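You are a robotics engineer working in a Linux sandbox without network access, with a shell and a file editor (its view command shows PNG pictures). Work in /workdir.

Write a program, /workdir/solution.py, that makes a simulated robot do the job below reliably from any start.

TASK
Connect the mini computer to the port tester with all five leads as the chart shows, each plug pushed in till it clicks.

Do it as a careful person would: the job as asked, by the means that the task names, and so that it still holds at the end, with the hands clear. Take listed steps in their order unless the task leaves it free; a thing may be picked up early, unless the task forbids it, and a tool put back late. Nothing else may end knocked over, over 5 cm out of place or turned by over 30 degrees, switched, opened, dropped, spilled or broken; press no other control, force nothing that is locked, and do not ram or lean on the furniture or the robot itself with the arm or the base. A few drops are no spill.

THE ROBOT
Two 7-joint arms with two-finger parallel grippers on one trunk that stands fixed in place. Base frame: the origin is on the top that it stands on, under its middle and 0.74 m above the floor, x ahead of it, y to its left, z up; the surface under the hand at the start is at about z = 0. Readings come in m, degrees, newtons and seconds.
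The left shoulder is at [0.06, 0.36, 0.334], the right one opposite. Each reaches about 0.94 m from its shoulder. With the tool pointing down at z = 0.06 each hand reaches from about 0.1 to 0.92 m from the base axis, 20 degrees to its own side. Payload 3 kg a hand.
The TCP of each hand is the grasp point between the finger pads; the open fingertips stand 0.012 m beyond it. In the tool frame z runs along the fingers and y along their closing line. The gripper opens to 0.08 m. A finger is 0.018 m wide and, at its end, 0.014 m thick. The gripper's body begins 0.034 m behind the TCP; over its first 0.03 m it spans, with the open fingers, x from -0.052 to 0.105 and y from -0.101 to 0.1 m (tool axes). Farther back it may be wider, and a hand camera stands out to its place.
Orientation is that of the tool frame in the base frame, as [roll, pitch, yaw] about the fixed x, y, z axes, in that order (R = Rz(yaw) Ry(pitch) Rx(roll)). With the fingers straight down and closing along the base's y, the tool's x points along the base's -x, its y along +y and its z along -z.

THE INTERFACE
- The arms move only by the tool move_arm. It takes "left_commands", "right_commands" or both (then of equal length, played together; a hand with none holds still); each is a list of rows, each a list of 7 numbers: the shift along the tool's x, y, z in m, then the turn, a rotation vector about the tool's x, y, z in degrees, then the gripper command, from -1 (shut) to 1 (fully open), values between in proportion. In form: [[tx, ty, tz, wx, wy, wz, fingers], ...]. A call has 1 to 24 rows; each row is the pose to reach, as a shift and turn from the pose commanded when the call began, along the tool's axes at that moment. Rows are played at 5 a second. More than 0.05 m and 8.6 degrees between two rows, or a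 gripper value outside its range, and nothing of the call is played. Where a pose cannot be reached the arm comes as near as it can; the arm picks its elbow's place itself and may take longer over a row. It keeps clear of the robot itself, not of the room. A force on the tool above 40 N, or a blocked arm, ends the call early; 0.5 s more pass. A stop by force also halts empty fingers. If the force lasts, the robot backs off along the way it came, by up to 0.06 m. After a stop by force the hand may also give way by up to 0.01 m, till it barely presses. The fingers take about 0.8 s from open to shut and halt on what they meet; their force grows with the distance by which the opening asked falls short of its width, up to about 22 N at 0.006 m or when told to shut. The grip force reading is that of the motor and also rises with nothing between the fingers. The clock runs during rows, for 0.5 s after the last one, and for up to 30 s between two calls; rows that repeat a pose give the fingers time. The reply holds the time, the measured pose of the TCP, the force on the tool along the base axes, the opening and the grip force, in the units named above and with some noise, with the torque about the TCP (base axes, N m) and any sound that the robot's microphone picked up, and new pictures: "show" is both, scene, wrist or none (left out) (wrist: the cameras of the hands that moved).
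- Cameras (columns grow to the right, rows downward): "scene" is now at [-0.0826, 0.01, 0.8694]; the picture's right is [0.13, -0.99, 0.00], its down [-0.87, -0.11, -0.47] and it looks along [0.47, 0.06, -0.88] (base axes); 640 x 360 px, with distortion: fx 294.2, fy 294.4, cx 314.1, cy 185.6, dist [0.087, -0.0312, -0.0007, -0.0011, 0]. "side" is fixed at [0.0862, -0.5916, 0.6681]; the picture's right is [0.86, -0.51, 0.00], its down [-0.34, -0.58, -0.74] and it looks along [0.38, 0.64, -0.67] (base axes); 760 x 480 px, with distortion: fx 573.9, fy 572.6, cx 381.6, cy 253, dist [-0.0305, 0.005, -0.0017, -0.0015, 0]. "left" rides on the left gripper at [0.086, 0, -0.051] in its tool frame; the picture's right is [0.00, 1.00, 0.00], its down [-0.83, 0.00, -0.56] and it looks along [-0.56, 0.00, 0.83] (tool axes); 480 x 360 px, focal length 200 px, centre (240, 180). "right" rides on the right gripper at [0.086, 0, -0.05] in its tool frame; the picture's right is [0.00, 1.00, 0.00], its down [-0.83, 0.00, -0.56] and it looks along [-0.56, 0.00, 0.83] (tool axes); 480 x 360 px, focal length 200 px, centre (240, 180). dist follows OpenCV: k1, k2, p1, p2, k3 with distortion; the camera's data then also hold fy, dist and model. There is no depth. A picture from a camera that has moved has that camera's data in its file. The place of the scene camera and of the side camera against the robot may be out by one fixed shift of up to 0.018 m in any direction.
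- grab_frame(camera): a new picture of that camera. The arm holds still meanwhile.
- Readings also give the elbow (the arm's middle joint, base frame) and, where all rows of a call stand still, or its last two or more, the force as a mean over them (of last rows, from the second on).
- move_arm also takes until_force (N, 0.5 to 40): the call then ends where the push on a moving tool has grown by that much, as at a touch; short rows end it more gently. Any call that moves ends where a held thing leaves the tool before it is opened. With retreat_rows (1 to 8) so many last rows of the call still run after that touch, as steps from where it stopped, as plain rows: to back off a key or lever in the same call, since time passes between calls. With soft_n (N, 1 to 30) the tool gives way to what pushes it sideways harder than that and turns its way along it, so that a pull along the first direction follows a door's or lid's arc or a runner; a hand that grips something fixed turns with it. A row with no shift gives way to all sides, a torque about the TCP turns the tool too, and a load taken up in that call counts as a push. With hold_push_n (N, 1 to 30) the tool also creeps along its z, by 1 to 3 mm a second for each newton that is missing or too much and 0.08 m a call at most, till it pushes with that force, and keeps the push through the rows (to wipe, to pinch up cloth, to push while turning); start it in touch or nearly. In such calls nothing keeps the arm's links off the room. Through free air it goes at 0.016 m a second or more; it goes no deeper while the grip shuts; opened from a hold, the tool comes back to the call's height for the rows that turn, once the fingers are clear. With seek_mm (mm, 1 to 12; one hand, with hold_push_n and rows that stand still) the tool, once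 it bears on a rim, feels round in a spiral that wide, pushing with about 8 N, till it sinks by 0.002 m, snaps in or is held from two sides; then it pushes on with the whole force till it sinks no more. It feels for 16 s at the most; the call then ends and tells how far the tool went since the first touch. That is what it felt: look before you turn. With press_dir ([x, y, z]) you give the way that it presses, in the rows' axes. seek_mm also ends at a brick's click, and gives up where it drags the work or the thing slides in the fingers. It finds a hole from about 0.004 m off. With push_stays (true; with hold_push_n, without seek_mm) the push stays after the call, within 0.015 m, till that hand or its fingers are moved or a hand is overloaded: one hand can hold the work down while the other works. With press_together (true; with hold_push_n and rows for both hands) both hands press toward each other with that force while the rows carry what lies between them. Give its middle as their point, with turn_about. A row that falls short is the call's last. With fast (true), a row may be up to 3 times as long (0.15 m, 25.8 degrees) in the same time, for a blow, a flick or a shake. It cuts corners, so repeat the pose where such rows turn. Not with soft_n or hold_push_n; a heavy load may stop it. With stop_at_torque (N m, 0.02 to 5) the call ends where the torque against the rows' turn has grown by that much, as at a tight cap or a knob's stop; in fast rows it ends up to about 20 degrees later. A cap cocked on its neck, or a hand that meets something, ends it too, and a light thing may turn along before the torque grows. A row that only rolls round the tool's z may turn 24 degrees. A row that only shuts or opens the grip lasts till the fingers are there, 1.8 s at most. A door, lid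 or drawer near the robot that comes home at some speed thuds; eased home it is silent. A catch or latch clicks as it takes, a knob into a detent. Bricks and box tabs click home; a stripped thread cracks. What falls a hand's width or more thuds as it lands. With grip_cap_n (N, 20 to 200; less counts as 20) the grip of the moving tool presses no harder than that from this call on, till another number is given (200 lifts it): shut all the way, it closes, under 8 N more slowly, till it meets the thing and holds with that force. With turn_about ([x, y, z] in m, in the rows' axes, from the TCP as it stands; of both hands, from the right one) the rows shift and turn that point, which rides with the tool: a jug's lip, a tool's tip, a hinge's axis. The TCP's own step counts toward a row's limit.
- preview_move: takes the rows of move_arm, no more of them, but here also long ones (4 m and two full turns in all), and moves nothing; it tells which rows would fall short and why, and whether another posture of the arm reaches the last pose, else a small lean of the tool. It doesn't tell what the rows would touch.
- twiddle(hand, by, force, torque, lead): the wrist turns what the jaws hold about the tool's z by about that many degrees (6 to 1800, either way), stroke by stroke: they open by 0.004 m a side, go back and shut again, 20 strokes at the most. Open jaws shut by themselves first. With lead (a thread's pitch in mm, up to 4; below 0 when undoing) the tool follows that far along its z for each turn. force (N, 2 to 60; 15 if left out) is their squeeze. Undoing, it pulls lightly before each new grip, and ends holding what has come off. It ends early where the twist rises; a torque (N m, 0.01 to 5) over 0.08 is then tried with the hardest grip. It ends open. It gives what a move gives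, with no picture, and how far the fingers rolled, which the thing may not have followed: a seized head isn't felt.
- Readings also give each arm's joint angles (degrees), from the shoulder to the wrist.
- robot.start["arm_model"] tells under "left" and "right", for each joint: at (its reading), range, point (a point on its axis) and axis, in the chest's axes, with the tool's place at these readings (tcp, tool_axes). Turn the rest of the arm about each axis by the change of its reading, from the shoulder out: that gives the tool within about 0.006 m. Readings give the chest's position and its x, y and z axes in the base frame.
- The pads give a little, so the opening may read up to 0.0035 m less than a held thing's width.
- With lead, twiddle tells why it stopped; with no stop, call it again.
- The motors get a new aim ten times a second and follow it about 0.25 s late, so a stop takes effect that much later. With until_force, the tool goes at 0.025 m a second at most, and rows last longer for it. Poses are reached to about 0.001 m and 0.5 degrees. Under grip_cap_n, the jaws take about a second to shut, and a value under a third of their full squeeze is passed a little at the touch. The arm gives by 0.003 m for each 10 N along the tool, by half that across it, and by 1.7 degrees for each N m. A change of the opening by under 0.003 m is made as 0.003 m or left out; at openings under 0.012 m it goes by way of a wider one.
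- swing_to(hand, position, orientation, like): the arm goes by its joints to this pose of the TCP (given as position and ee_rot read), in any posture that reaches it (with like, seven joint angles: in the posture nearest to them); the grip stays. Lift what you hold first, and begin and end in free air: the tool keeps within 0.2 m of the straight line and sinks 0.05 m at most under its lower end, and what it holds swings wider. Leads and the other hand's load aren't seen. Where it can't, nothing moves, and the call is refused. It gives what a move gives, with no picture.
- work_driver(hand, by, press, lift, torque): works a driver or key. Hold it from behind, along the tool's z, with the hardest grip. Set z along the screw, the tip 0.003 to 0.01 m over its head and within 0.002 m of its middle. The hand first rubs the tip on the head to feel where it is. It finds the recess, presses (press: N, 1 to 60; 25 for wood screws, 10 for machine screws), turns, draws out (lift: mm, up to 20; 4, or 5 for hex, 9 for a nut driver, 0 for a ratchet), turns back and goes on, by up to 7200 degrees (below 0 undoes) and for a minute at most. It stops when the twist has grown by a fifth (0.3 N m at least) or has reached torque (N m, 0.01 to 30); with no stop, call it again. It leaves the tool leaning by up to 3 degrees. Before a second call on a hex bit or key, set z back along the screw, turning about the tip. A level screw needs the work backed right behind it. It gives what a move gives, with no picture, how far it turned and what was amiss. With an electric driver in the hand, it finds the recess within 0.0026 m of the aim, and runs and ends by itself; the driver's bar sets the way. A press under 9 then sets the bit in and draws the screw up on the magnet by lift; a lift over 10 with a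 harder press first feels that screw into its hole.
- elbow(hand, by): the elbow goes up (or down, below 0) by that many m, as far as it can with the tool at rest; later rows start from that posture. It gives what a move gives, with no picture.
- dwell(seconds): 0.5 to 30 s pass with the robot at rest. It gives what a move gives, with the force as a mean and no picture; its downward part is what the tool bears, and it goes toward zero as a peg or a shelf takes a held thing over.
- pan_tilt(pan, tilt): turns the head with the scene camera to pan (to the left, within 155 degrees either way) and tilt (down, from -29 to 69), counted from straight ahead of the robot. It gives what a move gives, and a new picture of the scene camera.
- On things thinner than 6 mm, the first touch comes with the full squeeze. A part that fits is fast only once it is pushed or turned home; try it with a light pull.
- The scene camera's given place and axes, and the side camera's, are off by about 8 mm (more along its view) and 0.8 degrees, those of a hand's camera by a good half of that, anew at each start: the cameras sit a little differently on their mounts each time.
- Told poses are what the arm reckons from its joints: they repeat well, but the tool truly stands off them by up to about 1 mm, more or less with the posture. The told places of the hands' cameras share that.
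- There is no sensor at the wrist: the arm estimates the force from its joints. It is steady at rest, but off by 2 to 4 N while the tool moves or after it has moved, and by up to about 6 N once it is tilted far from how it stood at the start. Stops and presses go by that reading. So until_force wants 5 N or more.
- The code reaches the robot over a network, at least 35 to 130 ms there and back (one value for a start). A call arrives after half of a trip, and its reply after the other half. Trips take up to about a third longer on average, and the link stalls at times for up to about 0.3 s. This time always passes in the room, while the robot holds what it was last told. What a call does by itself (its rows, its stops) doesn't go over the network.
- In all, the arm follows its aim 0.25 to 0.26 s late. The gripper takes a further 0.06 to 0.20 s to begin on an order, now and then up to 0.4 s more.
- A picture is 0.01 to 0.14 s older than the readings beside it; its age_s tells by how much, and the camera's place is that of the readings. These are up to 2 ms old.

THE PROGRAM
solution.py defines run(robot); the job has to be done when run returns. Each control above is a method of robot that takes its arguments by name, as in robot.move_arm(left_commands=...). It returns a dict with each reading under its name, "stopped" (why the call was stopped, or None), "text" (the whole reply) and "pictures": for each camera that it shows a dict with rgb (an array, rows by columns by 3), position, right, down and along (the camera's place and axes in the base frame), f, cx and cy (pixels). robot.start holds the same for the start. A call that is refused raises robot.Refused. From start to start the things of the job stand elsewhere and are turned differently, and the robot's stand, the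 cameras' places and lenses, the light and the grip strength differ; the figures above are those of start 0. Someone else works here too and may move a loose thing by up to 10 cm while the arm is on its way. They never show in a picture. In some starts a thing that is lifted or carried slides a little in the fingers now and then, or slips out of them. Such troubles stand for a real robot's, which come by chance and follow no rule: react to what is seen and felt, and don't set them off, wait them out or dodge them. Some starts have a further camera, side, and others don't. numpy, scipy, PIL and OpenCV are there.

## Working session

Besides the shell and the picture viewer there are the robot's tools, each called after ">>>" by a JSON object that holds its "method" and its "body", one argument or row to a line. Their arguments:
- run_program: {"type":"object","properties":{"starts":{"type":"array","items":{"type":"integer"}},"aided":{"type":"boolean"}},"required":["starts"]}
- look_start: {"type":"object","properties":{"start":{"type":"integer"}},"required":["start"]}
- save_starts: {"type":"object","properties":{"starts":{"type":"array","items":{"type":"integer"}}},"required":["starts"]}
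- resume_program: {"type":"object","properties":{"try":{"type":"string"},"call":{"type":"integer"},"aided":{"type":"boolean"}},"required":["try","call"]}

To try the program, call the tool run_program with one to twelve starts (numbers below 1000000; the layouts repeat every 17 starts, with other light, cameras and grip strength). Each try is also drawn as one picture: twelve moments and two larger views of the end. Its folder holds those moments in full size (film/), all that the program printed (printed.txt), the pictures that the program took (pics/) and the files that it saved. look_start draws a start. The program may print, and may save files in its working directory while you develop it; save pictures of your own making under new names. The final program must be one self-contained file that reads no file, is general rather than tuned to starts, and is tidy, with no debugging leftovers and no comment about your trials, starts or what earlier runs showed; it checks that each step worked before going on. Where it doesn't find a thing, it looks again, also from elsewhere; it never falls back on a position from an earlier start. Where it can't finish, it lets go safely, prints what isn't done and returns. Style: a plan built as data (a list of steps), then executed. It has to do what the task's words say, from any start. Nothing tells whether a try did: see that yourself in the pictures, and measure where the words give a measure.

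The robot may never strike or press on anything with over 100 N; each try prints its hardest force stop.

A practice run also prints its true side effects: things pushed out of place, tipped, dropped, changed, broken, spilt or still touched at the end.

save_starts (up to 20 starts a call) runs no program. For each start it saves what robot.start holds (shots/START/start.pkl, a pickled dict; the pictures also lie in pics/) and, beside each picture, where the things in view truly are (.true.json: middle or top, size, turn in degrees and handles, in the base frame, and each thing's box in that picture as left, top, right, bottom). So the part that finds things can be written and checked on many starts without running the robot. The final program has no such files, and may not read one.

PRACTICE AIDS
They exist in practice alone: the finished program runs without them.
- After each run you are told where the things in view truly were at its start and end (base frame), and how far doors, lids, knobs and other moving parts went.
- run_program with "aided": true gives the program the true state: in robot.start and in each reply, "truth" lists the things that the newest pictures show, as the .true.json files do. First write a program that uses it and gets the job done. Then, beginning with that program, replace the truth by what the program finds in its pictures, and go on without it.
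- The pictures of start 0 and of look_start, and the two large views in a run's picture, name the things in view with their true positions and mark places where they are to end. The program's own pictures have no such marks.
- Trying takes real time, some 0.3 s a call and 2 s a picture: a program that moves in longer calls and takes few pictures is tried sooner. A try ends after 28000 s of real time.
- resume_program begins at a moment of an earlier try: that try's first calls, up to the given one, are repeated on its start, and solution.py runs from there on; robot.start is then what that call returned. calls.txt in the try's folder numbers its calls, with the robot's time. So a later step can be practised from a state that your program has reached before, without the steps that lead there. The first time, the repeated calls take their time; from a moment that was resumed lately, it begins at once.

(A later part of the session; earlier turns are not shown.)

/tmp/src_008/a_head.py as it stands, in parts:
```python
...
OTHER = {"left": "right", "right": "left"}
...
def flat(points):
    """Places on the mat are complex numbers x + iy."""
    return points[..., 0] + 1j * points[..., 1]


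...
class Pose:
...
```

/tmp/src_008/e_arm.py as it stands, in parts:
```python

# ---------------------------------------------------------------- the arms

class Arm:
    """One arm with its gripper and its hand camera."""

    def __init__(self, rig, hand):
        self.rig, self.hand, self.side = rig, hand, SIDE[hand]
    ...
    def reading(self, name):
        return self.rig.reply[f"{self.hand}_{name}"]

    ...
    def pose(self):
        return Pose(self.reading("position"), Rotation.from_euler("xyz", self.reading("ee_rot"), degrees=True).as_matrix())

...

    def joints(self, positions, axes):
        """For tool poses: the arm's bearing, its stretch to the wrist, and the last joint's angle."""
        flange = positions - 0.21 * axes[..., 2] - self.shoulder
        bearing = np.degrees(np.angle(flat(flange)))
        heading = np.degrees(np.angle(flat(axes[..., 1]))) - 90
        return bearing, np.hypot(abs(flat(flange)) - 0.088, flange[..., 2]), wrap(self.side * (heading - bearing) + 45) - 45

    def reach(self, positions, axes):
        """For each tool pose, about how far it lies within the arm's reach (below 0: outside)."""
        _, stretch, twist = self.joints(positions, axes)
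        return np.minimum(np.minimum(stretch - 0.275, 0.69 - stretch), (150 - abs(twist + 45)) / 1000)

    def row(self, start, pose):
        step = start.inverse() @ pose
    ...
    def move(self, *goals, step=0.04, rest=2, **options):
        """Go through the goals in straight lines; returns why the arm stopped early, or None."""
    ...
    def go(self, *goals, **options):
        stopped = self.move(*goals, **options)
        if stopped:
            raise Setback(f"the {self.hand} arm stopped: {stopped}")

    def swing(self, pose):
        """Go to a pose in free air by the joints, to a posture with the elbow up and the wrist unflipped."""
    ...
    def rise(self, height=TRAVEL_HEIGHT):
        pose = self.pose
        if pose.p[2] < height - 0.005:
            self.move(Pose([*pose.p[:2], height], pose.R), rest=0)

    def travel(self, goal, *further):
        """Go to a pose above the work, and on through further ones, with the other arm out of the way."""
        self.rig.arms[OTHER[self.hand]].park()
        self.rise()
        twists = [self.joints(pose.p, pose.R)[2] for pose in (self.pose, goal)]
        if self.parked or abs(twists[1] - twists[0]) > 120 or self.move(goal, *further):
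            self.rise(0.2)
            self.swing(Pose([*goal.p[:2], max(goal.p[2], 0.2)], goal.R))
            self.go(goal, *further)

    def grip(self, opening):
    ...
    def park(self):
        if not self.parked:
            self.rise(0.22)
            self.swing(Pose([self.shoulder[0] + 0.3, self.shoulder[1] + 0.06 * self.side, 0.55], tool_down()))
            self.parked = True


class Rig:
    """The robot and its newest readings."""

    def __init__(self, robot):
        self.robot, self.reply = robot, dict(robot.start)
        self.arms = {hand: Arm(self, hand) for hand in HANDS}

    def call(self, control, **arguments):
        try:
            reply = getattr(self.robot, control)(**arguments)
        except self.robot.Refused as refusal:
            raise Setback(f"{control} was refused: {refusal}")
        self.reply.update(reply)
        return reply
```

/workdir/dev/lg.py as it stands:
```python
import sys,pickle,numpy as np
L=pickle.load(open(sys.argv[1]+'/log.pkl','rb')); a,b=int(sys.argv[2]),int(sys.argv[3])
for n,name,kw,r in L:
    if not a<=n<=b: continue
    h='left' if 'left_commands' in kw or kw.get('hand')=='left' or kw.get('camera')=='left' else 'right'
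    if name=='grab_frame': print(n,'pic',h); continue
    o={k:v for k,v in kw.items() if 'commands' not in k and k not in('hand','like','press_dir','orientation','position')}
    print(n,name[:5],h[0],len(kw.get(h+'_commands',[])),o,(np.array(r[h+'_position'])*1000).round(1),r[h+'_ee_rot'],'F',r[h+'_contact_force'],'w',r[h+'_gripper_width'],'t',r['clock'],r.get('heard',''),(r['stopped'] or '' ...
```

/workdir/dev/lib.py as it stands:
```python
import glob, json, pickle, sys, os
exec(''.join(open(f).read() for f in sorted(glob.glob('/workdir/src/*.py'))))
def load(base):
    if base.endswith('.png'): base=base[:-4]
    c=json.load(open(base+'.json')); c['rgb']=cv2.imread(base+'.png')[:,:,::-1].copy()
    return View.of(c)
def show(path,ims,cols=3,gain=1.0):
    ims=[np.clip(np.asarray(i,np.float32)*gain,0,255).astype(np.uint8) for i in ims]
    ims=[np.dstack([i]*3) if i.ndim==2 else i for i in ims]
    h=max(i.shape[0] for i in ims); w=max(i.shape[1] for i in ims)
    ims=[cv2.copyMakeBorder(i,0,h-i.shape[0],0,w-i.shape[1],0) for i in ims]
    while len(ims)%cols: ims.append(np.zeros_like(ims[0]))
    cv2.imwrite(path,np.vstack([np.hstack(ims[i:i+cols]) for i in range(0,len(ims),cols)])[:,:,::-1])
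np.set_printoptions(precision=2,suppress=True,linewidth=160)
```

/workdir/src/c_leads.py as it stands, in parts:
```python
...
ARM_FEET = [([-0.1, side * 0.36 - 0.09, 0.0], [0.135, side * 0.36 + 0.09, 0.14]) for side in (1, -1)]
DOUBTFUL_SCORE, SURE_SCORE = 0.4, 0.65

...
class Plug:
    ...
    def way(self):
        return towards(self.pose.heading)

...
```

View /workdir/start0/pics/000_side.png

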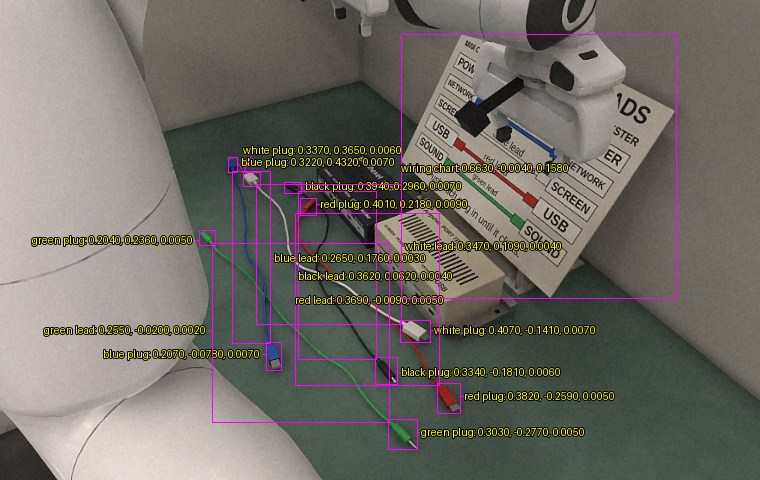

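```bash
cd /workdir; python - <<'E'
import pickle,glob,collections,json
C=collections.Counter(); S=collections.Counter()
for d in glob.glob('runs/00[78]_*'):
    try: L=pickle.load(open(d+'/log.pkl','rb'))
    except Exception as e: print(d,e); continue
    for n,name,kw,r in L:
        if r.get('heard'): C[name,r['heard'],'seek' if 'seek_mm' in kw else kw.get('until_force')]+=1
        if r.get('stopped'): S[''.join(c for c in r['stopped'] if not c.isdigit())[:150]]+=1
for k,v in C.items(): print(v,k)
for k,v in S.most_common(): print(v,k)
for s in range(17):
    T=json.load(open('shots/%d/pics/000_scene.true.json'%s))['things']
    for t in T:
        if 'plug' in t['name'] and t.get('tilt',0)>15: print(s,t)
L=pickle.load(open('runs/008_start5/log.pkl','rb'))
print([ (k,v) for k,v in [x for x in L if 'seek_mm' in x[2]][0][3].items() if k not in('truth','pictures')])
E
cat runs/008_start5/printed.txt; cat dev/t2.py
```

```text
42 ('move_arm', 'snap', 'seek')
39 stopped in row  (right hand): the force on the tool changed by as much as was asked; the commanded pose now lies on the row's line, as far along as th
38 stopped in row  (left hand): the force on the tool changed by as much as was asked; the commanded pose now lies on the row's line, as far along as the
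24 stopped in row  (right hand): it sank and bears again, or is held from two sides; the commanded pose is now the measured one
20 stopped in row  (left hand): it sank and bears again, or is held from two sides; the commanded pose is now the measured one
12 stopped in row  (right hand): the force on the tool passed its limit at  N (the readings are from after the stop); the commanded pose is now the measu
8 stopped in row  (left hand): the force on the tool passed its limit at  N (the readings are from after the stop); the commanded pose is now the measur
3 stopped in row  (left hand): the arm was blocked (forearm on something outside); the commanded pose is now the measured one
1 stopped in row  (left hand): the arm was blocked (arm near the robot's body); the commanded pose is now the measured one
1 stopped (left hand): the arm was blocked; the commanded pose is now the measured one
0 {'name': 'black plug', 'centre': [0.394, 0.296, 0.007], 'size': [0.011, 0.011, 0.04], 'yaw': 14.0, 'tilt': 83, 'foot_top_z': [-0.001, 0.014], 'box': [239, 174, 253, 179]}
0 {'name': 'black plug', 'centre': [0.334, -0.181, 0.006], 'size': [0.011, 0.011, 0.04], 'yaw': -177.0, 'tilt': 90, 'foot_top_z': [0.0, 0.011], 'box': [377, 208, 393, 212]}
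0 {'name': 'blue plug', 'centre': [0.322, 0.432, 0.007], 'size': [0.015, 0.013, 0.039], 'yaw': -13.0, 'tilt': 90, 'foot_top_z': [0.0, 0.013], 'box': [192, 187, 206, 195]}
0 {'name': 'blue plug', 'centre': [0.207, -0.078, 0.007], 'size': [0.015, 0.013, 0.039], 'yaw': 169.0, 'tilt': 90, 'foot_top_z': [0.0, 0.013], 'box': [343, 239, 359, 248]}
0 {'name': 'white plug', 'centre': [0.337, 0.365, 0.006], 'size': [0.02, 0.011, 0.039], 'yaw': 6.0, 'tilt': 90, 'foot_top_z': [0.0, 0.011], 'box': [213, 186, 228, 192]}
0 {'name': 'white plug', 'centre': [0.407, -0.141, 0.007], 'size': [0.02, 0.011, 0.039], 'yaw': -160.0, 'tilt': 88, 'foot_top_z': [0.0, 0.015], 'box': [366, 184, 381, 192]}
0 {'name': 'red plug', 'centre': [0.401, 0.218, 0.009], 'size': [0.016, 0.009, 0.037], 'yaw': -57.0, 'tilt': 90, 'foot_top_z': [0.0, 0.017], 'box': [265, 172, 272, 184]}
0 {'name': 'red plug', 'centre': [0.382, -0.259, 0.005], 'size': [0.016, 0.009, 0.037], 'yaw': 176.0, 'tilt': 90, 'foot_top_z': [0.0, 0.009], 'box': [402, 195, 417, 202]}
0 {'name': 'green plug', 'centre': [0.204, 0.236, 0.005], 'size': [0.01, 0.01, 0.042], 'yaw': 10.0, 'tilt': 90, 'foot_top_z': [0.0, 0.01], 'box': [242, 230, 260, 234]}
0 {'name': 'green plug', 'centre': [0.303, -0.277, 0.005], 'size': [0.01, 0.01, 0.042], 'yaw': -169.0, 'tilt': 90, 'foot_top_z': [0.0, 0.01], 'box': [408, 221, 425, 225]}
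1 {'name': 'black plug', 'centre': [0.275, 0.177, 0.006], 'size': [0.011, 0.011, 0.04], 'yaw': 1.0, 'tilt': 90, 'foot_top_z': [0.0, 0.011], 'box': [224, 204, 238, 210]}
1 {'name': 'black plug', 'centre': [0.283, -0.326, 0.006], 'size': [0.011, 0.011, 0.04], 'yaw': -179.0, 'tilt': 90, 'foot_top_z': [0.0, 0.011], 'box': [350, 168, 362, 173]}
1 {'name': 'blue plug', 'centre': [0.233, 0.148, 0.007], 'size': [0.015, 0.013, 0.039], 'yaw': -2.0, 'tilt': 90, 'foot_top_z': [0.0, 0.013], 'box': [234, 212, 248, 219]}
1 {'name': 'blue plug', 'centre': [0.183, -0.369, 0.007], 'size': [0.015, 0.013, 0.039], 'yaw': 174.0, 'tilt': 90, 'foot_top_z': [0.0, 0.013]}
1 {'name': 'white plug', 'centre': [0.382, 0.262, 0.006], 'size': [0.02, 0.011, 0.039], 'yaw': -6.0, 'tilt': 90, 'foot_top_z': [0.0, 0.011], 'box': [196, 184, 210, 191]}
1 {'name': 'white plug', 'centre': [0.33, -0.263, 0.006], 'size': [0.02, 0.011, 0.039], 'yaw': 174.0, 'tilt': 90, 'foot_top_z': [0.0, 0.011], 'box': [331, 161, 343, 167]}
1 {'name': 'red plug', 'centre': [0.154, 0.153, 0.005], 'size': [0.016, 0.009, 0.037], 'yaw': 7.0, 'tilt': 90, 'foot_top_z': [0.0, 0.009], 'box': [236, 233, 250, 241]}
1 {'name': 'red plug', 'centre': [0.246, -0.339, 0.005], 'size': [0.016, 0.009, 0.037], 'yaw': -176.0, 'tilt': 90, 'foot_top_z': [0.0, 0.009], 'box': [357, 174, 369, 181]}
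1 {'name': 'green plug', 'centre': [0.353, 0.328, 0.005], 'size': [0.01, 0.01, 0.042], 'yaw': -6.0, 'tilt': 90, 'foot_top_z': [0.0, 0.01], 'box': [178, 197, 192, 201]}
1 {'name': 'green plug', 'centre': [0.3, -0.191, 0.005], 'size': [0.01, 0.01, 0.042], 'yaw': 174.0, 'tilt': 90, 'foot_top_z': [0.0, 0.01], 'box': [316, 174, 329, 178]}
2 {'name': 'black plug', 'centre': [0.344, 0.147, 0.007], 'size': [0.011, 0.011, 0.04], 'yaw': 7.0, 'tilt': 88, 'foot_top_z': [0.0, 0.015], 'box': [252, 198, 267, 203]}
2 {'name': 'black plug', 'centre': [0.302, -0.34, 0.006], 'size': [0.011, 0.011, 0.04], 'yaw': -170.0, 'tilt': 90, 'foot_top_z': [0.0, 0.011], 'box': [406, 201, 421, 207]}
2 {'name': 'blue plug', 'centre': [0.219, 0.11, 0.007], 'size': [0.015, 0.013, 0.039], 'yaw': 5.0, 'tilt': 90, 'foot_top_z': [0.0, 0.013], 'box': [263, 234, 280, 242]}
2 {'name': 'blue plug', 'centre': [0.263, -0.412, 0.007], 'size': [0.015, 0.013, 0.039], 'yaw': -174.0, 'tilt': 90, 'foot_top_z': [0.0, 0.013], 'box': [432, 211, 449, 218]}
2 {'name': 'white plug', 'centre': [0.389, 0.193, 0.006], 'size': [0.02, 0.011, 0.039], 'yaw': 3.0, 'tilt': 90, 'foot_top_z': [0.0, 0.011], 'box': [238, 185, 253, 193]}
2 {'name': 'white plug', 'centre': [0.413, -0.334, 0.006], 'size': [0.02, 0.011, 0.039], 'yaw': -177.0, 'tilt': 90, 'foot_top_z': [0.0, 0.011], 'box': [396, 170, 412, 177]}
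2 {'name': 'red plug', 'centre': [0.262, 0.199, 0.005], 'size': [0.016, 0.009, 0.037], 'yaw': 0.0, 'tilt': 90, 'foot_top_z': [0.0, 0.009], 'box': [233, 224, 249, 230]}
2 {'name': 'red plug', 'centre': [0.267, -0.306, 0.005], 'size': [0.016, 0.009, 0.037], 'yaw': -180.0, 'tilt': 90, 'foot_top_z': [0.0, 0.009], 'box': [398, 212, 413, 218]}
2 {'name': 'green plug', 'centre': [0.399, 0.318, 0.005], 'size': [0.01, 0.01, 0.042], 'yaw': -63.0, 'tilt': 90, 'foot_top_z': [0.0, 0.01], 'box': [197, 186, 213, 191]}
2 {'name': 'green plug', 'centre': [0.28, -0.191, 0.005], 'size': [0.01, 0.01, 0.042], 'yaw': -116.0, 'tilt': 90, 'foot_top_z': [0.0, 0.01], 'box': [358, 211, 375, 215]}
3 {'name': 'black plug', 'centre': [0.462, 0.393, 0.006], 'size': [0.011, 0.011, 0.04], 'yaw': -9.0, 'tilt': 90, 'foot_top_z': [0.0, 0.011], 'box': [269, 127, 279, 133]}
3 {'name': 'black plug', 'centre': [0.345, -0.084, 0.006], 'size': [0.011, 0.011, 0.04], 'yaw': 163.0, 'tilt': 90, 'foot_top_z': [0.0, 0.011], 'box': [369, 178, 380, 186]}
3 {'name': 'blue plug', 'centre': [0.164, 0.288, 0.007], 'size': [0.015, 0.013, 0.039], 'yaw': 3.0, 'tilt': 90, 'foot_top_z': [0.0, 0.013], 'box': [264, 195, 277, 202]}
3 {'name': 'blue plug', 'centre': [0.194, -0.234, 0.007], 'size': [0.015, 0.013, 0.039], 'yaw': -177.0, 'tilt': 90, 'foot_top_z': [0.0, 0.013], 'box': [401, 228, 416, 234]}
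3 {'name': 'white plug', 'centre': [0.382, 0.305, 0.006], 'size': [0.02, 0.011, 0.039], 'yaw': 1.0, 'tilt': 90, 'foot_top_z': [0.0, 0.011], 'box': [280, 148, 292, 154]}
3 {'name': 'white plug', 'centre': [0.418, -0.222, 0.006], 'size': [0.02, 0.011, 0.039], 'yaw': -175.0, 'tilt': 90, 'foot_top_z': [0.0, 0.011], 'box': [406, 173, 420, 180]}
3 {'name': 'red plug', 'centre': [0.251, 0.223, 0.005], 'size': [0.016, 0.009, 0.037], 'yaw': 7.0, 'tilt': 90, 'foot_top_z': [0.0, 0.009], 'box': [288, 181, 300, 186]}
3 {'name': 'red plug', 'centre': [0.312, -0.278, 0.005], 'size': [0.016, 0.009, 0.037], 'yaw': -173.0, 'tilt': 90, 'foot_top_z': [0.0, 0.009], 'box': [418, 203, 432, 208]}
3 {'name': 'green plug', 'centre': [0.329, 0.414, 0.005], 'size': [0.01, 0.01, 0.042], 'yaw': 8.0, 'tilt': 90, 'foot_top_z': [0.0, 0.01], 'box': [251, 152, 263, 156]}
3 {'name': 'green plug', 'centre': [0.398, -0.096, 0.005], 'size': [0.01, 0.01, 0.042], 'yaw': 179.0, 'tilt': 90, 'foot_top_z': [0.0, 0.01], 'box': [374, 170, 387, 174]}
4 {'name': 'black plug', 'centre': [0.344, 0.283, 0.006], 'size': [0.011, 0.011, 0.04], 'yaw': 6.0, 'tilt': 90, 'foot_top_z': [0.0, 0.011], 'box': [263, 170, 276, 174]}
4 {'name': 'black plug', 'centre': [0.438, -0.21, 0.006], 'size': [0.011, 0.011, 0.04], 'yaw': -168.0, 'tilt': 90, 'foot_top_z': [0.0, 0.011], 'box': [385, 166, 398, 169]}
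4 {'name': 'blue plug', 'centre': [0.209, 0.374, 0.007], 'size': [0.015, 0.013, 0.039], 'yaw': -5.0, 'tilt': 90, 'foot_top_z': [0.0, 0.013], 'box': [232, 197, 244, 203]}
4 {'name': 'blue plug', 'centre': [0.161, -0.147, 0.007], 'size': [0.015, 0.013, 0.039], 'yaw': 175.0, 'tilt': 90, 'foot_top_z': [0.0, 0.013], 'box': [365, 229, 380, 236]}
4 {'name': 'white plug', 'centre': [0.385, 0.424, 0.006], 'size': [0.02, 0.011, 0.039], 'yaw': -2.0, 'tilt': 90, 'foot_top_z': [0.0, 0.011], 'box': [232, 156, 244, 162]}
4 {'name': 'white plug', 'centre': [0.37, -0.1, 0.006], 'size': [0.02, 0.011, 0.039], 'yaw': 179.0, 'tilt': 90, 'foot_top_z': [0.0, 0.011], 'box': [357, 176, 370, 182]}
4 {'name': 'red plug', 'centre': [0.263, 0.228, 0.005], 'size': [0.016, 0.009, 0.037], 'yaw': 6.0, 'tilt': 90, 'foot_top_z': [0.0, 0.009], 'box': [272, 190, 284, 194]}
4 {'name': 'red plug', 'centre': [0.315, -0.273, 0.005], 'size': [0.016, 0.009, 0.037], 'yaw': -174.0, 'tilt': 90, 'foot_top_z': [0.0, 0.009], 'box': [402, 195, 415, 200]}
4 {'name': 'green plug', 'centre': [0.303, 0.326, 0.005], 'size': [0.01, 0.01, 0.042], 'yaw': -6.0, 'tilt': 90, 'foot_top_z': [0.0, 0.01], 'box': [250, 178, 263, 182]}
4 {'name': 'green plug', 'centre': [0.244, -0.188, 0.005], 'size': [0.01, 0.01, 0.042], 'yaw': 174.0, 'tilt': 90, 'foot_top_z': [0.0, 0.01], 'box': [378, 210, 392, 215]}
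5 {'name': 'black plug', 'centre': [0.409, 0.22, 0.006], 'size': [0.011, 0.011, 0.04], 'yaw': 1.0, 'tilt': 90, 'foot_top_z': [0.0, 0.011], 'box': [295, 184, 307, 188]}
5 {'name': 'black plug', 'centre': [0.422, -0.283, 0.006], 'size': [0.011, 0.011, 0.04], 'yaw': -179.0, 'tilt': 90, 'foot_top_z': [0.0, 0.011], 'box': [412, 210, 425, 215]}
5 {'name': 'blue plug', 'centre': [0.238, 0.378, 0.007], 'size': [0.015, 0.013, 0.039], 'yaw': 8.0, 'tilt': 90, 'foot_top_z': [0.0, 0.013], 'box': [246, 209, 257, 214]}
5 {'name': 'blue plug', 'centre': [0.208, -0.131, 0.007], 'size': [0.015, 0.013, 0.039], 'yaw': -178.0, 'tilt': 90, 'foot_top_z': [0.0, 0.013], 'box': [366, 249, 379, 256]}
5 {'name': 'white plug', 'centre': [0.354, 0.271, 0.006], 'size': [0.02, 0.011, 0.039], 'yaw': 0.0, 'tilt': 90, 'foot_top_z': [0.0, 0.011], 'box': [281, 191, 291, 197]}
5 {'name': 'white plug', 'centre': [0.351, -0.256, 0.006], 'size': [0.02, 0.011, 0.039], 'yaw': 180.0, 'tilt': 90, 'foot_top_z': [0.0, 0.011], 'box': [403, 223, 416, 230]}
5 {'name': 'red plug', 'centre': [0.317, 0.195, 0.005], 'size': [0.016, 0.009, 0.037], 'yaw': 1.0, 'tilt': 90, 'foot_top_z': [0.0, 0.009], 'box': [294, 203, 305, 209]}
5 {'name': 'red plug', 'centre': [0.326, -0.31, 0.005], 'size': [0.016, 0.009, 0.037], 'yaw': -179.0, 'tilt': 90, 'foot_top_z': [0.0, 0.009], 'box': [418, 233, 431, 240]}
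5 {'name': 'green plug', 'centre': [0.197, 0.303, 0.005], 'size': [0.01, 0.01, 0.042], 'yaw': 12.0, 'tilt': 90, 'foot_top_z': [0.0, 0.01], 'box': [258, 223, 271, 227]}
5 {'name': 'green plug', 'centre': [0.288, -0.21, 0.005], 'size': [0.01, 0.01, 0.042], 'yaw': -170.0, 'tilt': 90, 'foot_top_z': [0.0, 0.01], 'box': [389, 237, 404, 240]}
6 {'name': 'black plug', 'centre': [0.334, 0.297, 0.006], 'size': [0.011, 0.011, 0.04], 'yaw': 12.0, 'tilt': 90, 'foot_top_z': [0.0, 0.011], 'box': [251, 205, 263, 208]}
6 {'name': 'black plug', 'centre': [0.439, -0.195, 0.006], 'size': [0.011, 0.011, 0.04], 'yaw': -168.0, 'tilt': 90, 'foot_top_z': [0.0, 0.011], 'box': [365, 191, 376, 196]}
6 {'name': 'blue plug', 'centre': [0.224, 0.352, 0.007], 'size': [0.015, 0.013, 0.039], 'yaw': 5.0, 'tilt': 90, 'foot_top_z': [0.0, 0.013], 'box': [230, 228, 243, 233]}
6 {'name': 'blue plug', 'centre': [0.266, -0.169, 0.007], 'size': [0.015, 0.013, 0.039], 'yaw': -175.0, 'tilt': 90, 'foot_top_z': [0.0, 0.013], 'box': [360, 228, 372, 233]}
6 {'name': 'white plug', 'centre': [0.393, 0.416, 0.006], 'size': [0.02, 0.011, 0.039], 'yaw': 2.0, 'tilt': 90, 'foot_top_z': [0.0, 0.011], 'box': [227, 190, 238, 195]}
6 {'name': 'white plug', 'centre': [0.408, -0.111, 0.006], 'size': [0.02, 0.011, 0.039], 'yaw': -177.0, 'tilt': 88, 'foot_top_z': [0.0, 0.012], 'box': [346, 196, 356, 201]}
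6 {'name': 'red plug', 'centre': [0.194, 0.275, 0.005], 'size': [0.016, 0.009, 0.037], 'yaw': 3.0, 'tilt': 90, 'foot_top_z': [0.0, 0.009], 'box': [248, 236, 261, 242]}
6 {'name': 'red plug', 'centre': [0.217, -0.229, 0.005], 'size': [0.016, 0.009, 0.037], 'yaw': -177.0, 'tilt': 90, 'foot_top_z': [0.0, 0.009], 'box': [376, 241, 388, 247]}
6 {'name': 'green plug', 'centre': [0.272, 0.447, 0.005], 'size': [0.01, 0.01, 0.042], 'yaw': 0.0, 'tilt': 90, 'foot_top_z': [0.0, 0.01]}
6 {'name': 'green plug', 'centre': [0.276, -0.075, 0.005], 'size': [0.01, 0.01, 0.042], 'yaw': -180.0, 'tilt': 90, 'foot_top_z': [0.0, 0.01], 'box': [336, 225, 349, 228]}
7 {'name': 'black plug', 'centre': [0.322, 0.208, 0.006], 'size': [0.011, 0.011, 0.04], 'yaw': 3.0, 'tilt': 90, 'foot_top_z': [0.0, 0.011], 'box': [279, 185, 290, 188]}
7 {'name': 'black plug', 'centre': [0.346, -0.295, 0.006], 'size': [0.011, 0.011, 0.04], 'yaw': -177.0, 'tilt': 90, 'foot_top_z': [0.0, 0.011], 'box': [400, 196, 413, 200]}
7 {'name': 'blue plug', 'centre': [0.182, 0.228, 0.007], 'size': [0.015, 0.013, 0.039], 'yaw': 11.0, 'tilt': 90, 'foot_top_z': [0.0, 0.013], 'box': [266, 215, 278, 219]}
7 {'name': 'blue plug', 'centre': [0.279, -0.282, 0.007], 'size': [0.015, 0.013, 0.039], 'yaw': -176.0, 'tilt': 90, 'foot_top_z': [0.0, 0.013], 'box': [397, 210, 410, 216]}
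7 {'name': 'white plug', 'centre': [0.381, 0.325, 0.006], 'size': [0.02, 0.011, 0.039], 'yaw': 4.0, 'tilt': 90, 'foot_top_z': [0.0, 0.011], 'box': [255, 167, 266, 173]}
7 {'name': 'white plug', 'centre': [0.405, -0.196, 0.006], 'size': [0.02, 0.011, 0.039], 'yaw': -177.0, 'tilt': 90, 'foot_top_z': [0.0, 0.011], 'box': [376, 179, 387, 185]}
7 {'name': 'red plug', 'centre': [0.323, 0.395, 0.005], 'size': [0.016, 0.009, 0.037], 'yaw': 10.0, 'tilt': 90, 'foot_top_z': [0.0, 0.009], 'box': [235, 178, 247, 182]}
7 {'name': 'red plug', 'centre': [0.414, -0.102, 0.005], 'size': [0.016, 0.009, 0.037], 'yaw': -171.0, 'tilt': 87, 'foot_top_z': [0.0, 0.01], 'box': [353, 175, 365, 179]}
7 {'name': 'green plug', 'centre': [0.274, 0.329, 0.005], 'size': [0.01, 0.01, 0.042], 'yaw': -3.0, 'tilt': 90, 'foot_top_z': [0.0, 0.01], 'box': [247, 191, 259, 195]}
7 {'name': 'green plug', 'centre': [0.224, -0.191, 0.005], 'size': [0.01, 0.01, 0.042], 'yaw': 172.0, 'tilt': 90, 'foot_top_z': [0.0, 0.01], 'box': [372, 220, 386, 225]}
8 {'name': 'black plug', 'centre': [0.32, 0.292, 0.006], 'size': [0.011, 0.011, 0.04], 'yaw': 1.0, 'tilt': 90, 'foot_top_z': [0.0, 0.011], 'box': [228, 205, 242, 208]}
8 {'name': 'black plug', 'centre': [0.329, -0.211, 0.006], 'size': [0.011, 0.011, 0.04], 'yaw': -179.0, 'tilt': 90, 'foot_top_z': [0.0, 0.011], 'box': [370, 205, 383, 209]}
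< truncated lines 93-139 >
...': [0.0, 0.01], 'box': [190, 227, 206, 232]}
12 {'name': 'green plug', 'centre': [0.342, -0.115, 0.005], 'size': [0.01, 0.01, 0.042], 'yaw': -179.0, 'tilt': 90, 'foot_top_z': [0.0, 0.01], 'box': [329, 194, 342, 197]}
13 {'name': 'black plug', 'centre': [0.314, 0.454, 0.006], 'size': [0.011, 0.011, 0.04], 'yaw': 1.0, 'tilt': 90, 'foot_top_z': [0.0, 0.011], 'box': [231, 179, 243, 183]}
13 {'name': 'black plug', 'centre': [0.327, -0.05, 0.006], 'size': [0.011, 0.011, 0.04], 'yaw': -178.0, 'tilt': 90, 'foot_top_z': [0.0, 0.011], 'box': [344, 199, 357, 203]}
13 {'name': 'blue plug', 'centre': [0.166, 0.322, 0.007], 'size': [0.015, 0.013, 0.039], 'yaw': 10.0, 'tilt': 90, 'foot_top_z': [0.0, 0.013], 'box': [248, 217, 261, 221]}
13 {'name': 'blue plug', 'centre': [0.254, -0.193, 0.007], 'size': [0.015, 0.013, 0.039], 'yaw': -170.0, 'tilt': 90, 'foot_top_z': [0.0, 0.013], 'box': [378, 222, 391, 227]}
13 {'name': 'white plug', 'centre': [0.359, 0.448, 0.006], 'size': [0.02, 0.011, 0.039], 'yaw': 3.0, 'tilt': 90, 'foot_top_z': [0.0, 0.011], 'box': [237, 170, 248, 175]}
13 {'name': 'white plug', 'centre': [0.387, -0.078, 0.006], 'size': [0.02, 0.011, 0.039], 'yaw': -177.0, 'tilt': 90, 'foot_top_z': [0.0, 0.011], 'box': [353, 186, 365, 192]}
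13 {'name': 'red plug', 'centre': [0.263, 0.422, 0.005], 'size': [0.016, 0.009, 0.037], 'yaw': 1.0, 'tilt': 90, 'foot_top_z': [0.0, 0.009]}
13 {'name': 'red plug', 'centre': [0.269, -0.083, 0.005], 'size': [0.016, 0.009, 0.037], 'yaw': -179.0, 'tilt': 90, 'foot_top_z': [0.0, 0.009], 'box': [351, 212, 363, 218]}
13 {'name': 'green plug', 'centre': [0.35, 0.34, 0.005], 'size': [0.01, 0.01, 0.042], 'yaw': -3.0, 'tilt': 90, 'foot_top_z': [0.0, 0.01], 'box': [260, 177, 271, 181]}
13 {'name': 'green plug', 'centre': [0.325, -0.182, 0.005], 'size': [0.01, 0.01, 0.042], 'yaw': 177.0, 'tilt': 90, 'foot_top_z': [0.0, 0.01], 'box': [376, 206, 389, 210]}
14 {'name': 'black plug', 'centre': [0.303, 0.186, 0.008], 'size': [0.011, 0.011, 0.04], 'yaw': 1.0, 'tilt': 88, 'foot_top_z': [0.0, 0.016], 'box': [289, 166, 301, 171]}
14 {'name': 'black plug', 'centre': [0.379, -0.31, 0.006], 'size': [0.011, 0.011, 0.04], 'yaw': -171.0, 'tilt': 90, 'foot_top_z': [0.0, 0.011], 'box': [417, 176, 431, 179]}
14 {'name': 'blue plug', 'centre': [0.262, 0.407, 0.007], 'size': [0.015, 0.013, 0.039], 'yaw': 10.0, 'tilt': 90, 'foot_top_z': [0.0, 0.013], 'box': [230, 164, 243, 169]}
14 {'name': 'blue plug', 'centre': [0.36, -0.104, 0.007], 'size': [0.015, 0.013, 0.039], 'yaw': -171.0, 'tilt': 89, 'foot_top_z': [0.0, 0.013], 'box': [363, 169, 376, 174]}
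14 {'name': 'white plug', 'centre': [0.376, 0.369, 0.006], 'size': [0.02, 0.011, 0.039], 'yaw': -7.0, 'tilt': 90, 'foot_top_z': [0.0, 0.011], 'box': [249, 140, 262, 148]}
14 {'name': 'white plug', 'centre': [0.311, -0.153, 0.006], 'size': [0.02, 0.011, 0.039], 'yaw': -177.0, 'tilt': 90, 'foot_top_z': [0.0, 0.011], 'box': [374, 182, 387, 188]}
14 {'name': 'red plug', 'centre': [0.341, 0.181, 0.005], 'size': [0.016, 0.009, 0.037], 'yaw': 6.0, 'tilt': 87, 'foot_top_z': [0.0, 0.01], 'box': [293, 158, 304, 163]}
14 {'name': 'red plug', 'centre': [0.344, -0.322, 0.005], 'size': [0.016, 0.009, 0.037], 'yaw': 180.0, 'tilt': 90, 'foot_top_z': [0.0, 0.009], 'box': [420, 183, 434, 190]}
14 {'name': 'green plug', 'centre': [0.338, 0.255, 0.005], 'size': [0.01, 0.01, 0.042], 'yaw': -12.0, 'tilt': 90, 'foot_top_z': [0.0, 0.01], 'box': [275, 156, 286, 161]}
14 {'name': 'green plug', 'centre': [0.221, -0.253, 0.005], 'size': [0.01, 0.01, 0.042], 'yaw': 167.0, 'tilt': 90, 'foot_top_z': [0.0, 0.01], 'box': [398, 209, 413, 216]}
15 {'name': 'black plug', 'centre': [0.342, 0.294, 0.006], 'size': [0.011, 0.011, 0.04], 'yaw': -11.0, 'tilt': 90, 'foot_top_z': [0.0, 0.011], 'box': [251, 186, 263, 190]}
15 {'name': 'black plug', 'centre': [0.243, -0.2, 0.006], 'size': [0.011, 0.011, 0.04], 'yaw': 169.0, 'tilt': 90, 'foot_top_z': [0.0, 0.011], 'box': [370, 221, 383, 226]}
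15 {'name': 'blue plug', 'centre': [0.195, 0.454, 0.007], 'size': [0.015, 0.013, 0.039], 'yaw': 2.0, 'tilt': 90, 'foot_top_z': [0.0, 0.013]}
15 {'name': 'blue plug', 'centre': [0.227, -0.068, 0.007], 'size': [0.015, 0.013, 0.039], 'yaw': -170.0, 'tilt': 90, 'foot_top_z': [0.0, 0.013], 'box': [334, 221, 347, 226]}
15 {'name': 'white plug', 'centre': [0.345, 0.418, 0.006], 'size': [0.02, 0.011, 0.039], 'yaw': 0.0, 'tilt': 90, 'foot_top_z': [0.0, 0.011], 'box': [221, 181, 233, 186]}
15 {'name': 'white plug', 'centre': [0.354, -0.105, 0.006], 'size': [0.02, 0.011, 0.039], 'yaw': -174.0, 'tilt': 90, 'foot_top_z': [0.0, 0.011], 'box': [347, 192, 359, 198]}
15 {'name': 'red plug', 'centre': [0.252, 0.328, 0.005], 'size': [0.016, 0.009, 0.037], 'yaw': -3.0, 'tilt': 90, 'foot_top_z': [0.0, 0.009], 'box': [237, 204, 250, 209]}
15 {'name': 'red plug', 'centre': [0.195, -0.171, 0.005], 'size': [0.016, 0.009, 0.037], 'yaw': 173.0, 'tilt': 90, 'foot_top_z': [0.0, 0.009], 'box': [362, 232, 375, 239]}
15 {'name': 'green plug', 'centre': [0.397, 0.32, 0.005], 'size': [0.01, 0.01, 0.042], 'yaw': -9.0, 'tilt': 90, 'foot_top_z': [0.0, 0.01], 'box': [249, 174, 260, 178]}
15 {'name': 'green plug', 'centre': [0.31, -0.191, 0.005], 'size': [0.01, 0.01, 0.042], 'yaw': 176.0, 'tilt': 90, 'foot_top_z': [0.0, 0.01], 'box': [367, 205, 380, 209]}
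16 {'name': 'black plug', 'centre': [0.351, 0.215, 0.006], 'size': [0.011, 0.011, 0.04], 'yaw': -2.0, 'tilt': 90, 'foot_top_z': [0.0, 0.011], 'box': [261, 174, 274, 178]}
16 {'name': 'black plug', 'centre': [0.332, -0.288, 0.006], 'size': [0.011, 0.011, 0.04], 'yaw': 178.0, 'tilt': 90, 'foot_top_z': [0.0, 0.011], 'box': [392, 186, 405, 190]}
16 {'name': 'blue plug', 'centre': [0.224, 0.318, 0.007], 'size': [0.015, 0.013, 0.039], 'yaw': -11.0, 'tilt': 90, 'foot_top_z': [0.0, 0.013], 'box': [227, 203, 241, 209]}
16 {'name': 'blue plug', 'centre': [0.146, -0.173, 0.007], 'size': [0.015, 0.013, 0.039], 'yaw': 140.0, 'tilt': 88, 'foot_top_z': [0.0, 0.014], 'box': [362, 229, 375, 241]}
16 {'name': 'white plug', 'centre': [0.364, 0.321, 0.006], 'size': [0.02, 0.011, 0.039], 'yaw': 4.0, 'tilt': 90, 'foot_top_z': [0.0, 0.011], 'box': [234, 169, 247, 174]}
16 {'name': 'white plug', 'centre': [0.398, -0.205, 0.006], 'size': [0.02, 0.011, 0.039], 'yaw': -176.0, 'tilt': 90, 'foot_top_z': [0.0, 0.011], 'box': [369, 169, 382, 174]}
16 {'name': 'red plug', 'centre': [0.136, 0.177, 0.005], 'size': [0.016, 0.009, 0.037], 'yaw': 12.0, 'tilt': 90, 'foot_top_z': [0.0, 0.009], 'box': [262, 228, 276, 235]}
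16 {'name': 'red plug', 'centre': [0.243, -0.316, 0.005], 'size': [0.016, 0.009, 0.037], 'yaw': -168.0, 'tilt': 90, 'foot_top_z': [0.0, 0.009], 'box': [402, 209, 415, 215]}
16 {'name': 'green plug', 'centre': [0.287, 0.346, 0.005], 'size': [0.01, 0.01, 0.042], 'yaw': 2.0, 'tilt': 90, 'foot_top_z': [0.0, 0.01], 'box': [223, 188, 237, 191]}
16 {'name': 'green plug', 'centre': [0.302, -0.176, 0.005], 'size': [0.01, 0.01, 0.042], 'yaw': -178.0, 'tilt': 90, 'foot_top_z': [0.0, 0.01], 'box': [361, 192, 375, 195]}
[('stopped', 'stopped in row 5 (right hand): it sank and bears again, or is held from two sides; the commanded pose is now the measured one'), ('clock', 86.2), ('left_position', [0.3601, 0.4198, 0.55]), ('left_ee_rot', [180.0, 0.1, 180.0]), ('left_contact_force', [0.3, 1.1, -1.2]), ('left_mean force', [0.52, 0.98, -0.73]), ('left_moment', [-0.26, 0.17, -0.01]), ('left_gripper_width', 0.08), ('left_gripper_force', 0.1), ('left_joint angles', [-10.6, -42.3, -0.4, 124.6, -0.3, 97.6, -10.9]), ('left_elbow', [-0.089, 0.333, 0.623]), ('right_position', [0.4196, 0.1627, 0.0403]), ('right_ee_rot', [-179.6, 10.2, -179.9]), ('right_contact_force', [-2.1, -1.3, -0.2]), ('right_mean force', [-12.44, -1.52, 1.34]), ('right_moment', [0.11, -0.22, 0.1]), ('right_gripper_width', 0.019), ('right_gripper_force', 41.0), ('right_joint angles', [88.1, 45.3, -31.0, 109.6, 26.3, 28.1, 42.7]), ('right_elbow', [0.1121, -0.0868, 0.5062]), ("right joints allow a turn about the tool's z of", [90.0, -300.0]), ('the right tool went since the first touch', [0.0078, 0.0001, 0.0004]), ('chest position', [0.0, 0.0, 0.3341]), ('chest axes', [[1.0, 0.0, 0.0], [0.0, 1.0, 0.0], [0.0, 0.0, 1.0]]), ('head pan, tilt', [15.7, 59.3]), ('heard', 'snap'), ('stopped in row 5 (right hand)', 'it sank and bears again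, or is held from two sides; the commanded pose is now the measured one')]
#0 call 27  white [355. 268.] h89 s1.26 hindrance 0.024
('white', 'computer') ['land', 'drag', 'withdraw']
#1 call 38  white [323. 264.] h97 s1.26 hindrance 0.000
('white', 'computer') ['pick_up', 'bring_to_socket', 'push_home', 'let_go']
   touch [ 0.0018  0.0006 -0.0004] 
   seek  [0.001  0.0009 0.0001] snap stopped in row 5 (right hand): it sank and bears again, or is held from two sides; the commanded pose is now the measured one 0.019
#2 call 55  red [318. 192.] h90 s1.29 hindrance 0.000
('red', 'computer') ['pick_up', 'bring_to_socket', 'push_home', 'let_go']
   touch [ 0.0023 -0.0001 -0.0004] snap
   seek  [0.0013 0.0003 0.0001] snapsnap stopped in row 5 (right hand): it sank and bears again, or is held from two sides; the commanded pose is now the measured one 0.015
#3 call 72  black [411. 216.] h91 s0.95 hindrance 0.079
('black', 'computer') ['land', 'drag', 'withdraw']
#4 call 85  black [408. 215.] h93 s0.87 hindrance 0.076
('black', 'computer') there is no way to get at the plug
#5 call 91  black [408. 216.] h92 s0.90 hindrance 0.077
('black', 'computer') ['land', 'drag', 'withdraw']
#6 call 104  black [393. 213.] h107 s0.90 hindrance 0.054
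('black', 'computer') ['land', 'drag', 'withdraw']
#7 call 115  black [331. 194.] h131 s0.84 hindrance 0.011
('black', 'computer') ['land', 'drag', 'withdraw']
#8 call 128  black [298. 159.] h152 s0.85 hindrance 0.013
('black', 'computer') ['land', 'drag', 'withdraw']
#9 call 143  green [ 287. -203.] h-79 s1.28 hindrance 0.000
('green', 'tester') ['pick_up', 'bring_to_socket', 'push_home', 'let_go']
   touch [ 0.0034 -0.0002 -0.0003] snap
   seek  [0.0028 0.0006 0.0007] snapsnap stopped in row 5 (left hand): it sank and bears again, or is held from two sides; the commanded pose is now the measured one 0.009
#10 call 162  black [281. 134.] h164 s0.92 hindrance 0.012
('black', 'computer') ['land', 'drag', 'withdraw']
#11 call 176  black [264.  95.] h172 s0.91 hindrance 0.000
('black', 'computer') ['pick_up', 'bring_to_socket', 'push_home', 'let_go']
   touch [ 0.0031  0.0007 -0.0002] snap
   seek  [0.0013 0.0007 0.0004] snapsnap stopped in row 5 (right hand): it sank and bears again, or is held from two sides; the commanded pose is now the measured one 0.01
#12 call 196  black [ 397. -192.] h-71 s0.90 hindrance 0.048
('black', 'tester') ['land', 'drag', 'withdraw']
#13 call 210  black [ 297. -206.] h-75 s0.88 hindrance 0.010
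('black', 'tester') ['land', 'pinch', 'drag', 'withdraw']
('black', 'tester') the fingers missed the cable
#14 call 222  black [ 297. -207.] h-76 s0.87 hindrance 0.010
('black', 'tester') ['land', 'pinch', 'drag', 'withdraw']
('black', 'tester') the fingers missed the cable
#15 call 234  black [ 297. -205.] h-74 s0.86 hindrance 0.011
('black', 'tester') ['land', 'pinch', 'drag', 'withdraw']
#16 call 248  black [309. -97.] h-94 s0.87 hindrance 0.000
('black', 'tester') ['pick_up', 'bring_to_socket', 'push_home', 'let_go']
   touch [0.0039 0.0006 0.    ] snap
   seek  [0.0031 0.001  0.0005] snapsnap stopped in row 5 (left hand): it sank and bears again, or is held from two sides; the commanded pose is now the measured one 0.01
#17 call 265  blue [ 208. -123.] h-87 s1.28 hindrance 0.000
('blue', 'tester') ['pick_up', 'bring_to_socket', 'push_home', 'let_go']
   touch [ 0.0024  0.0002 -0.0005] snap
   seek  [0.0021 0.0007 0.0005] snapsnap stopped in row 5 (left hand): it sank and bears again, or is held from two sides; the commanded pose is now the measured one 0.014
#18 call 282  red [ 302. -258.] h-75 s1.26 hindrance 0.010
('red', 'tester') ['land', 'drag', 'withdraw']
#19 call 293  red [ 264. -214.] h-38 s1.30 hindrance 0.000
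('red', 'tester') ['pick_up', 'bring_to_socket', 'push_home', 'let_go']
   touch [ 0.0026  0.0003 -0.0002] snap
   seek  [0.0027 0.0003 0.0007] snapsnap stopped in row 5 (left hand): it sank and bears again, or is held from two sides; the commanded pose is now the measured one 0.015
#20 call 310  white [ 325. -262.] h-63 s1.27 hindrance 0.000
('white', 'tester') ['pick_up', 'bring_to_socket', 'push_home', 'let_go']
   touch [0.003  0.0003 0.0002] snap
   seek  [ 0.0042  0.0005 -0.0005] snapsnap stopped in row 5 (left hand): it sank and bears again, or is held from two sides; the commanded pose is now the measured one 0.019
#21 call 325  blue [233. 325.] h90 s1.26 hindrance 0.023
('blue', 'computer') ['land', 'drag', 'withdraw']
#22 call 336  blue [255. 305.] h108 s1.24 hindrance 0.001
('blue', 'computer') ['land', 'drag', 'withdraw']
#23 call 350  blue [270. 312.] h96 s1.28 hindrance 0.000
('blue', 'computer') ['pick_up', 'bring_to_socket', 'push_home', 'let_go']
   touch [ 0.0031  0.     -0.0007] snap
   seek  [ 0.001   0.0007 -0.0007] snapsnap stopped in row 5 (right hand): it sank and bears again, or is held from two sides; the commanded pose is now the measured one 0.0142
#24 call 365  green [194. 339.] h97 s1.28 hindrance 0.063
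('green', 'computer') ['land', 'pinch', 'drag', 'withdraw']
#25 call 377  green [201. 286.] h78 s1.27 hindrance 0.051
('green', 'computer') ['land', 'drag', 'withdraw']
('green', 'computer') swing_to was refused: it found no way there; nothing moved
#26 call 383  green [201. 285.] h78 s1.27 hindrance 0.051
('green', 'computer') ['land', 'drag', 'withdraw']
#27 call 394  green [321. 235.] h32 s1.31 hindrance 0.000
('green', 'computer') ['pick_up', 'bring_to_socket', 'push_home', 'let_go']
   touch [ 0.0034  0.     -0.    ] snap
   seek  [0.0022 0.0007 0.0002] snapsnap stopped in row 5 (right hand): it sank and bears again, or is held from two sides; the commanded pose is now the measured one 0.0091
All five leads are connected.
real 1240 s {'swing_to': (22, 68), 'move_arm': (288, 1034), 'grab_frame': (97, 92)}
exec(open('/workdir/dev/lib.py').read())
def picfiles(d):
    """call number -> picture file"""
    L=pickle.load(open(d+'/log.pkl','rb'))
    files=[f for f in sorted(glob.glob(d+'/pics/*.png'),key=lambda f:int(f.split('/')[-1].split('_')[0])) if not f.split('/')[-1].startswith('000')]
    calls=[n for n,name,kw,r in L if r.get('pictures')]
    assert len(calls)==len(files),(len(calls),len(files))
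    return dict(zip(calls,files))
def runviews(d):
    info=pickle.load(open(d+'/info.pkl','rb')); out=[]; F=picfiles(d)
    for n,h,tag,truth in info['tags']:
        out.append((tag,h,load(F[n]).remounted(info['cal'][h][0]),truth))
    info['boxes']={h:{n:Pose(*b) for n,b in info['cal'][h][1].items()} for h in HANDS}
    return info,out
```

```bash
cd /workdir; python - <<'E'
import re
p='src/e_arm.py'; s=open(p).read()
s=s.replace('''    def joints(self, positions, axes):
        """For tool poses: the arm's bearing, its stretch to the wrist, and the last joint's angle."""
        flange = positions - 0.21 * axes[..., 2] - self.shoulder
''','''    def joints(self, positions, axes):
        """For tool poses: the arm's bearing, its stretch to the wrist, and the last joint's angle."""
        flange = positions - WRIST_LENGTH * axes[..., 2] - self.shoulder
''')
s=s.replace('''        _, stretch, twist = self.joints(positions, axes)
        return np.minimum(np.minimum(stretch - 0.275, 0.69 - stretch), (150 - abs(twist + 45)) / 1000)
''','''        _, stretch, twist = self.joints(positions, axes)
        from_mast = abs(flat(positions - WRIST_LENGTH * axes[..., 2])) - 0.16
        return np.min([stretch - 0.275, 0.69 - stretch, (150 - abs(twist + 45)) / 1000, from_mast], 0)
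''')
s=s.replace('''# ---------------------------------------------------------------- the arms

''','''# ---------------------------------------------------------------- the arms

WRIST_LENGTH = 0.21


''')
s=s.replace('''    def travel(self, goal, *further):
        """Go to a pose above the work, and on through further ones, with the other arm out of the way."""
        self.rig.arms[OTHER[self.hand]].park()
        self.rise()
        twists = [self.joints(pose.p, pose.R)[2] for pose in (self.pose, goal)]
        if self.parked or abs(twists[1] - twists[0]) > 120 or self.move(goal, *further):
            self.rise(0.2)
            self.swing(Pose([*goal.p[:2], max(goal.p[2], 0.2)], goal.R))
            self.go(goal, *further)
''','''    def lift_elbow(self):
        """Bring the elbow back over the arm if it has sunk to one side."""
        if abs(self.reading("joint angles")[2]) > 20:
            self.rig.call("elbow", hand=self.hand, by=0.2)

    def travel(self, goal):
        """Go to a pose above the work, with the other arm out of the way."""
        self.rig.arms[OTHER[self.hand]].park()
        self.rise()
        self.lift_elbow()
        twists = [self.joints(pose.p, pose.R)[2] for pose in (self.pose, goal)]
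        if self.parked or abs(twists[1] - twists[0]) > 120 or self.move(goal):
            self.rise(0.2)
            self.swing(Pose([*goal.p[:2], max(goal.p[2], 0.2)], goal.R))
            self.go(goal)
        self.lift_elbow()
''')
s=s.replace("self.shoulder[1] + 0.06 * self.side","self.shoulder[1] + 0.04 * self.side")
s=s.replace('''    """The robot and its newest readings."""

    def __init__(self, robot):
        self.robot, self.reply = robot, dict(robot.start)
''','''    """The robot, its newest readings and the number of clicks that it has heard."""

    def __init__(self, robot):
        self.robot, self.reply, self.clicks = robot, dict(robot.start), 0
''')
s=s.replace('''        self.reply.update(reply)
        return reply
''','''        self.reply.update(reply)
        self.clicks += any(sound in (reply.get("heard") or "") for sound in ("snap", "click"))
        return reply
''')
open(p,'w').write(s)
p='src/c_leads.py'; s=open(p).read()
s=s.replace("DOUBTFUL_SCORE, SURE_SCORE = 0.4, 0.65","DOUBTFUL_SCORE, SURE_SCORE = 0.4, 0.75")
open(p,'w').write(s)
E
python dev/lg.py runs/008_start5 376 396 j | cut -c1-330
```

```text
376 move_ r 13 {} [ 392.  -199.8  251.2] [-180.0, -24.9, -179.9] F [-0.7, 2.1, -1.7] w 0.0126 t 739.4    [26.3, -10.8, -4.7, 141.1, 8.5, 73.2, 17.5]
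377 pic right
379 move_ r 2 {} [ 392.  -199.6  251.1] [-180.0, -24.9, -179.9] F [-0.7, 2.2, -1.8] w 0.0196 t 741.9    [26.3, -10.8, -4.7, 141.0, 8.5, 73.2, 17.6]
380 move_ r 3 {} [ 392.  -199.7  250. ] [-180.0, -24.9, -179.9] F [-0.3, 1.5, -1.5] w 0.0196 t 743.0    [26.3, -10.7, -4.7, 141.1, 8.5, 73.0, 17.5]
381 pic right
382 move_ r 12 {} [391.8 200.1 249.1] [-180.0, -25.1, 179.7] F [-1.1, 0.6, -1.1] w 0.0196 t 746.0    [47.1, 31.6, 8.3, 85.5, 16.4, 78.5, 49.5]
383 pic right
384 move_ r 15 {} [163.1 199.   53.5] [-179.9, -0.1, -101.6] F [-0.1, 1.3, -0.3] w 0.0 t 750.9    [64.3, 31.6, 14.3, 121.8, -16.0, 28.4, 12.3]
385 move_ r 5 {'until_force': 8} [163.3 200.6  29. ] [-179.9, -0.1, -101.6] F [0.4, 0.5, -1.2] w 0.0 t 752.4    [65.3, 35.2, 13.0, 120.4, -17.3, 26.3, 13.2]
386 move_ r 11 {'until_force': 6} [163.1 200.4  12.8] [-180.0, 0.1, -101.9] F [-0.6, 0.8, -0.5] w 0.0 t 755.2    [65.8, 37.3, 12.2, 119.8, -17.9, 24.4, 13.9]
387 move_ r 23 {'until_force': 9} [262.7 153.   12.7] [179.9, 0.1, -101.9] F [-0.5, 0.8, 0.1] w 0.0 t 760.3    [54.6, 35.5, 11.9, 123.7, -18.1, 22.3, 3.1]
388 move_ r 3 {} [262.3 153.  114.7] [-180.0, 0.1, -102.0] F [-1.2, 0.8, 0.0] w 0.0 t 761.6    [49.8, 21.5, 18.1, 126.9, -12.0, 32.9, -1.2]
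389 move_ r 13 {} [392.8 199.5 249.7] [-179.8, -25.3, 179.8] F [-0.1, 0.3, -1.7] w 0.0 t 764.8    [44.7, 32.0, 11.2, 85.1, 14.8, 78.8, 50.4]
390 pic right
391 move_ r 12 {} [ 391.  -199.8  248.4] [179.7, -24.8, -180.0] F [-0.5, 0.5, -1.0] w 0.0 t 767.8    [23.3, -10.7, -1.8, 141.5, 9.2, 72.6, 17.0]
392 pic right
393 move_ r 14 {} [315.  232.3 114.1] [-180.0, 12.0, -147.3] F [-0.1, 0.0, -0.3] w 0.0 t 771.5    [60.5, 30.6, 6.6, 113.0, -21.5, 28.1, 51.4]
394 pic right
395 move_ r 5 {} [317.7 231.9  55. ] [180.0, 12.0, -146.8] F [-0.6, -0.5, -0.4] w 0.026 t 773.6    [61.9, 37.9, 4.3, 111.1, -23.9, 22.6, 53.3]
396 move_ r 5 {'until_force': 8} [317.8 233.4  31.2] [-180.0, 12.0, -147.4] F [-0.1, 0.0, -0.8] w 0.026 t 775.2    [62.9, 41.2, 3.2, 109.5, -24.4, 20.9, 54.7]
```

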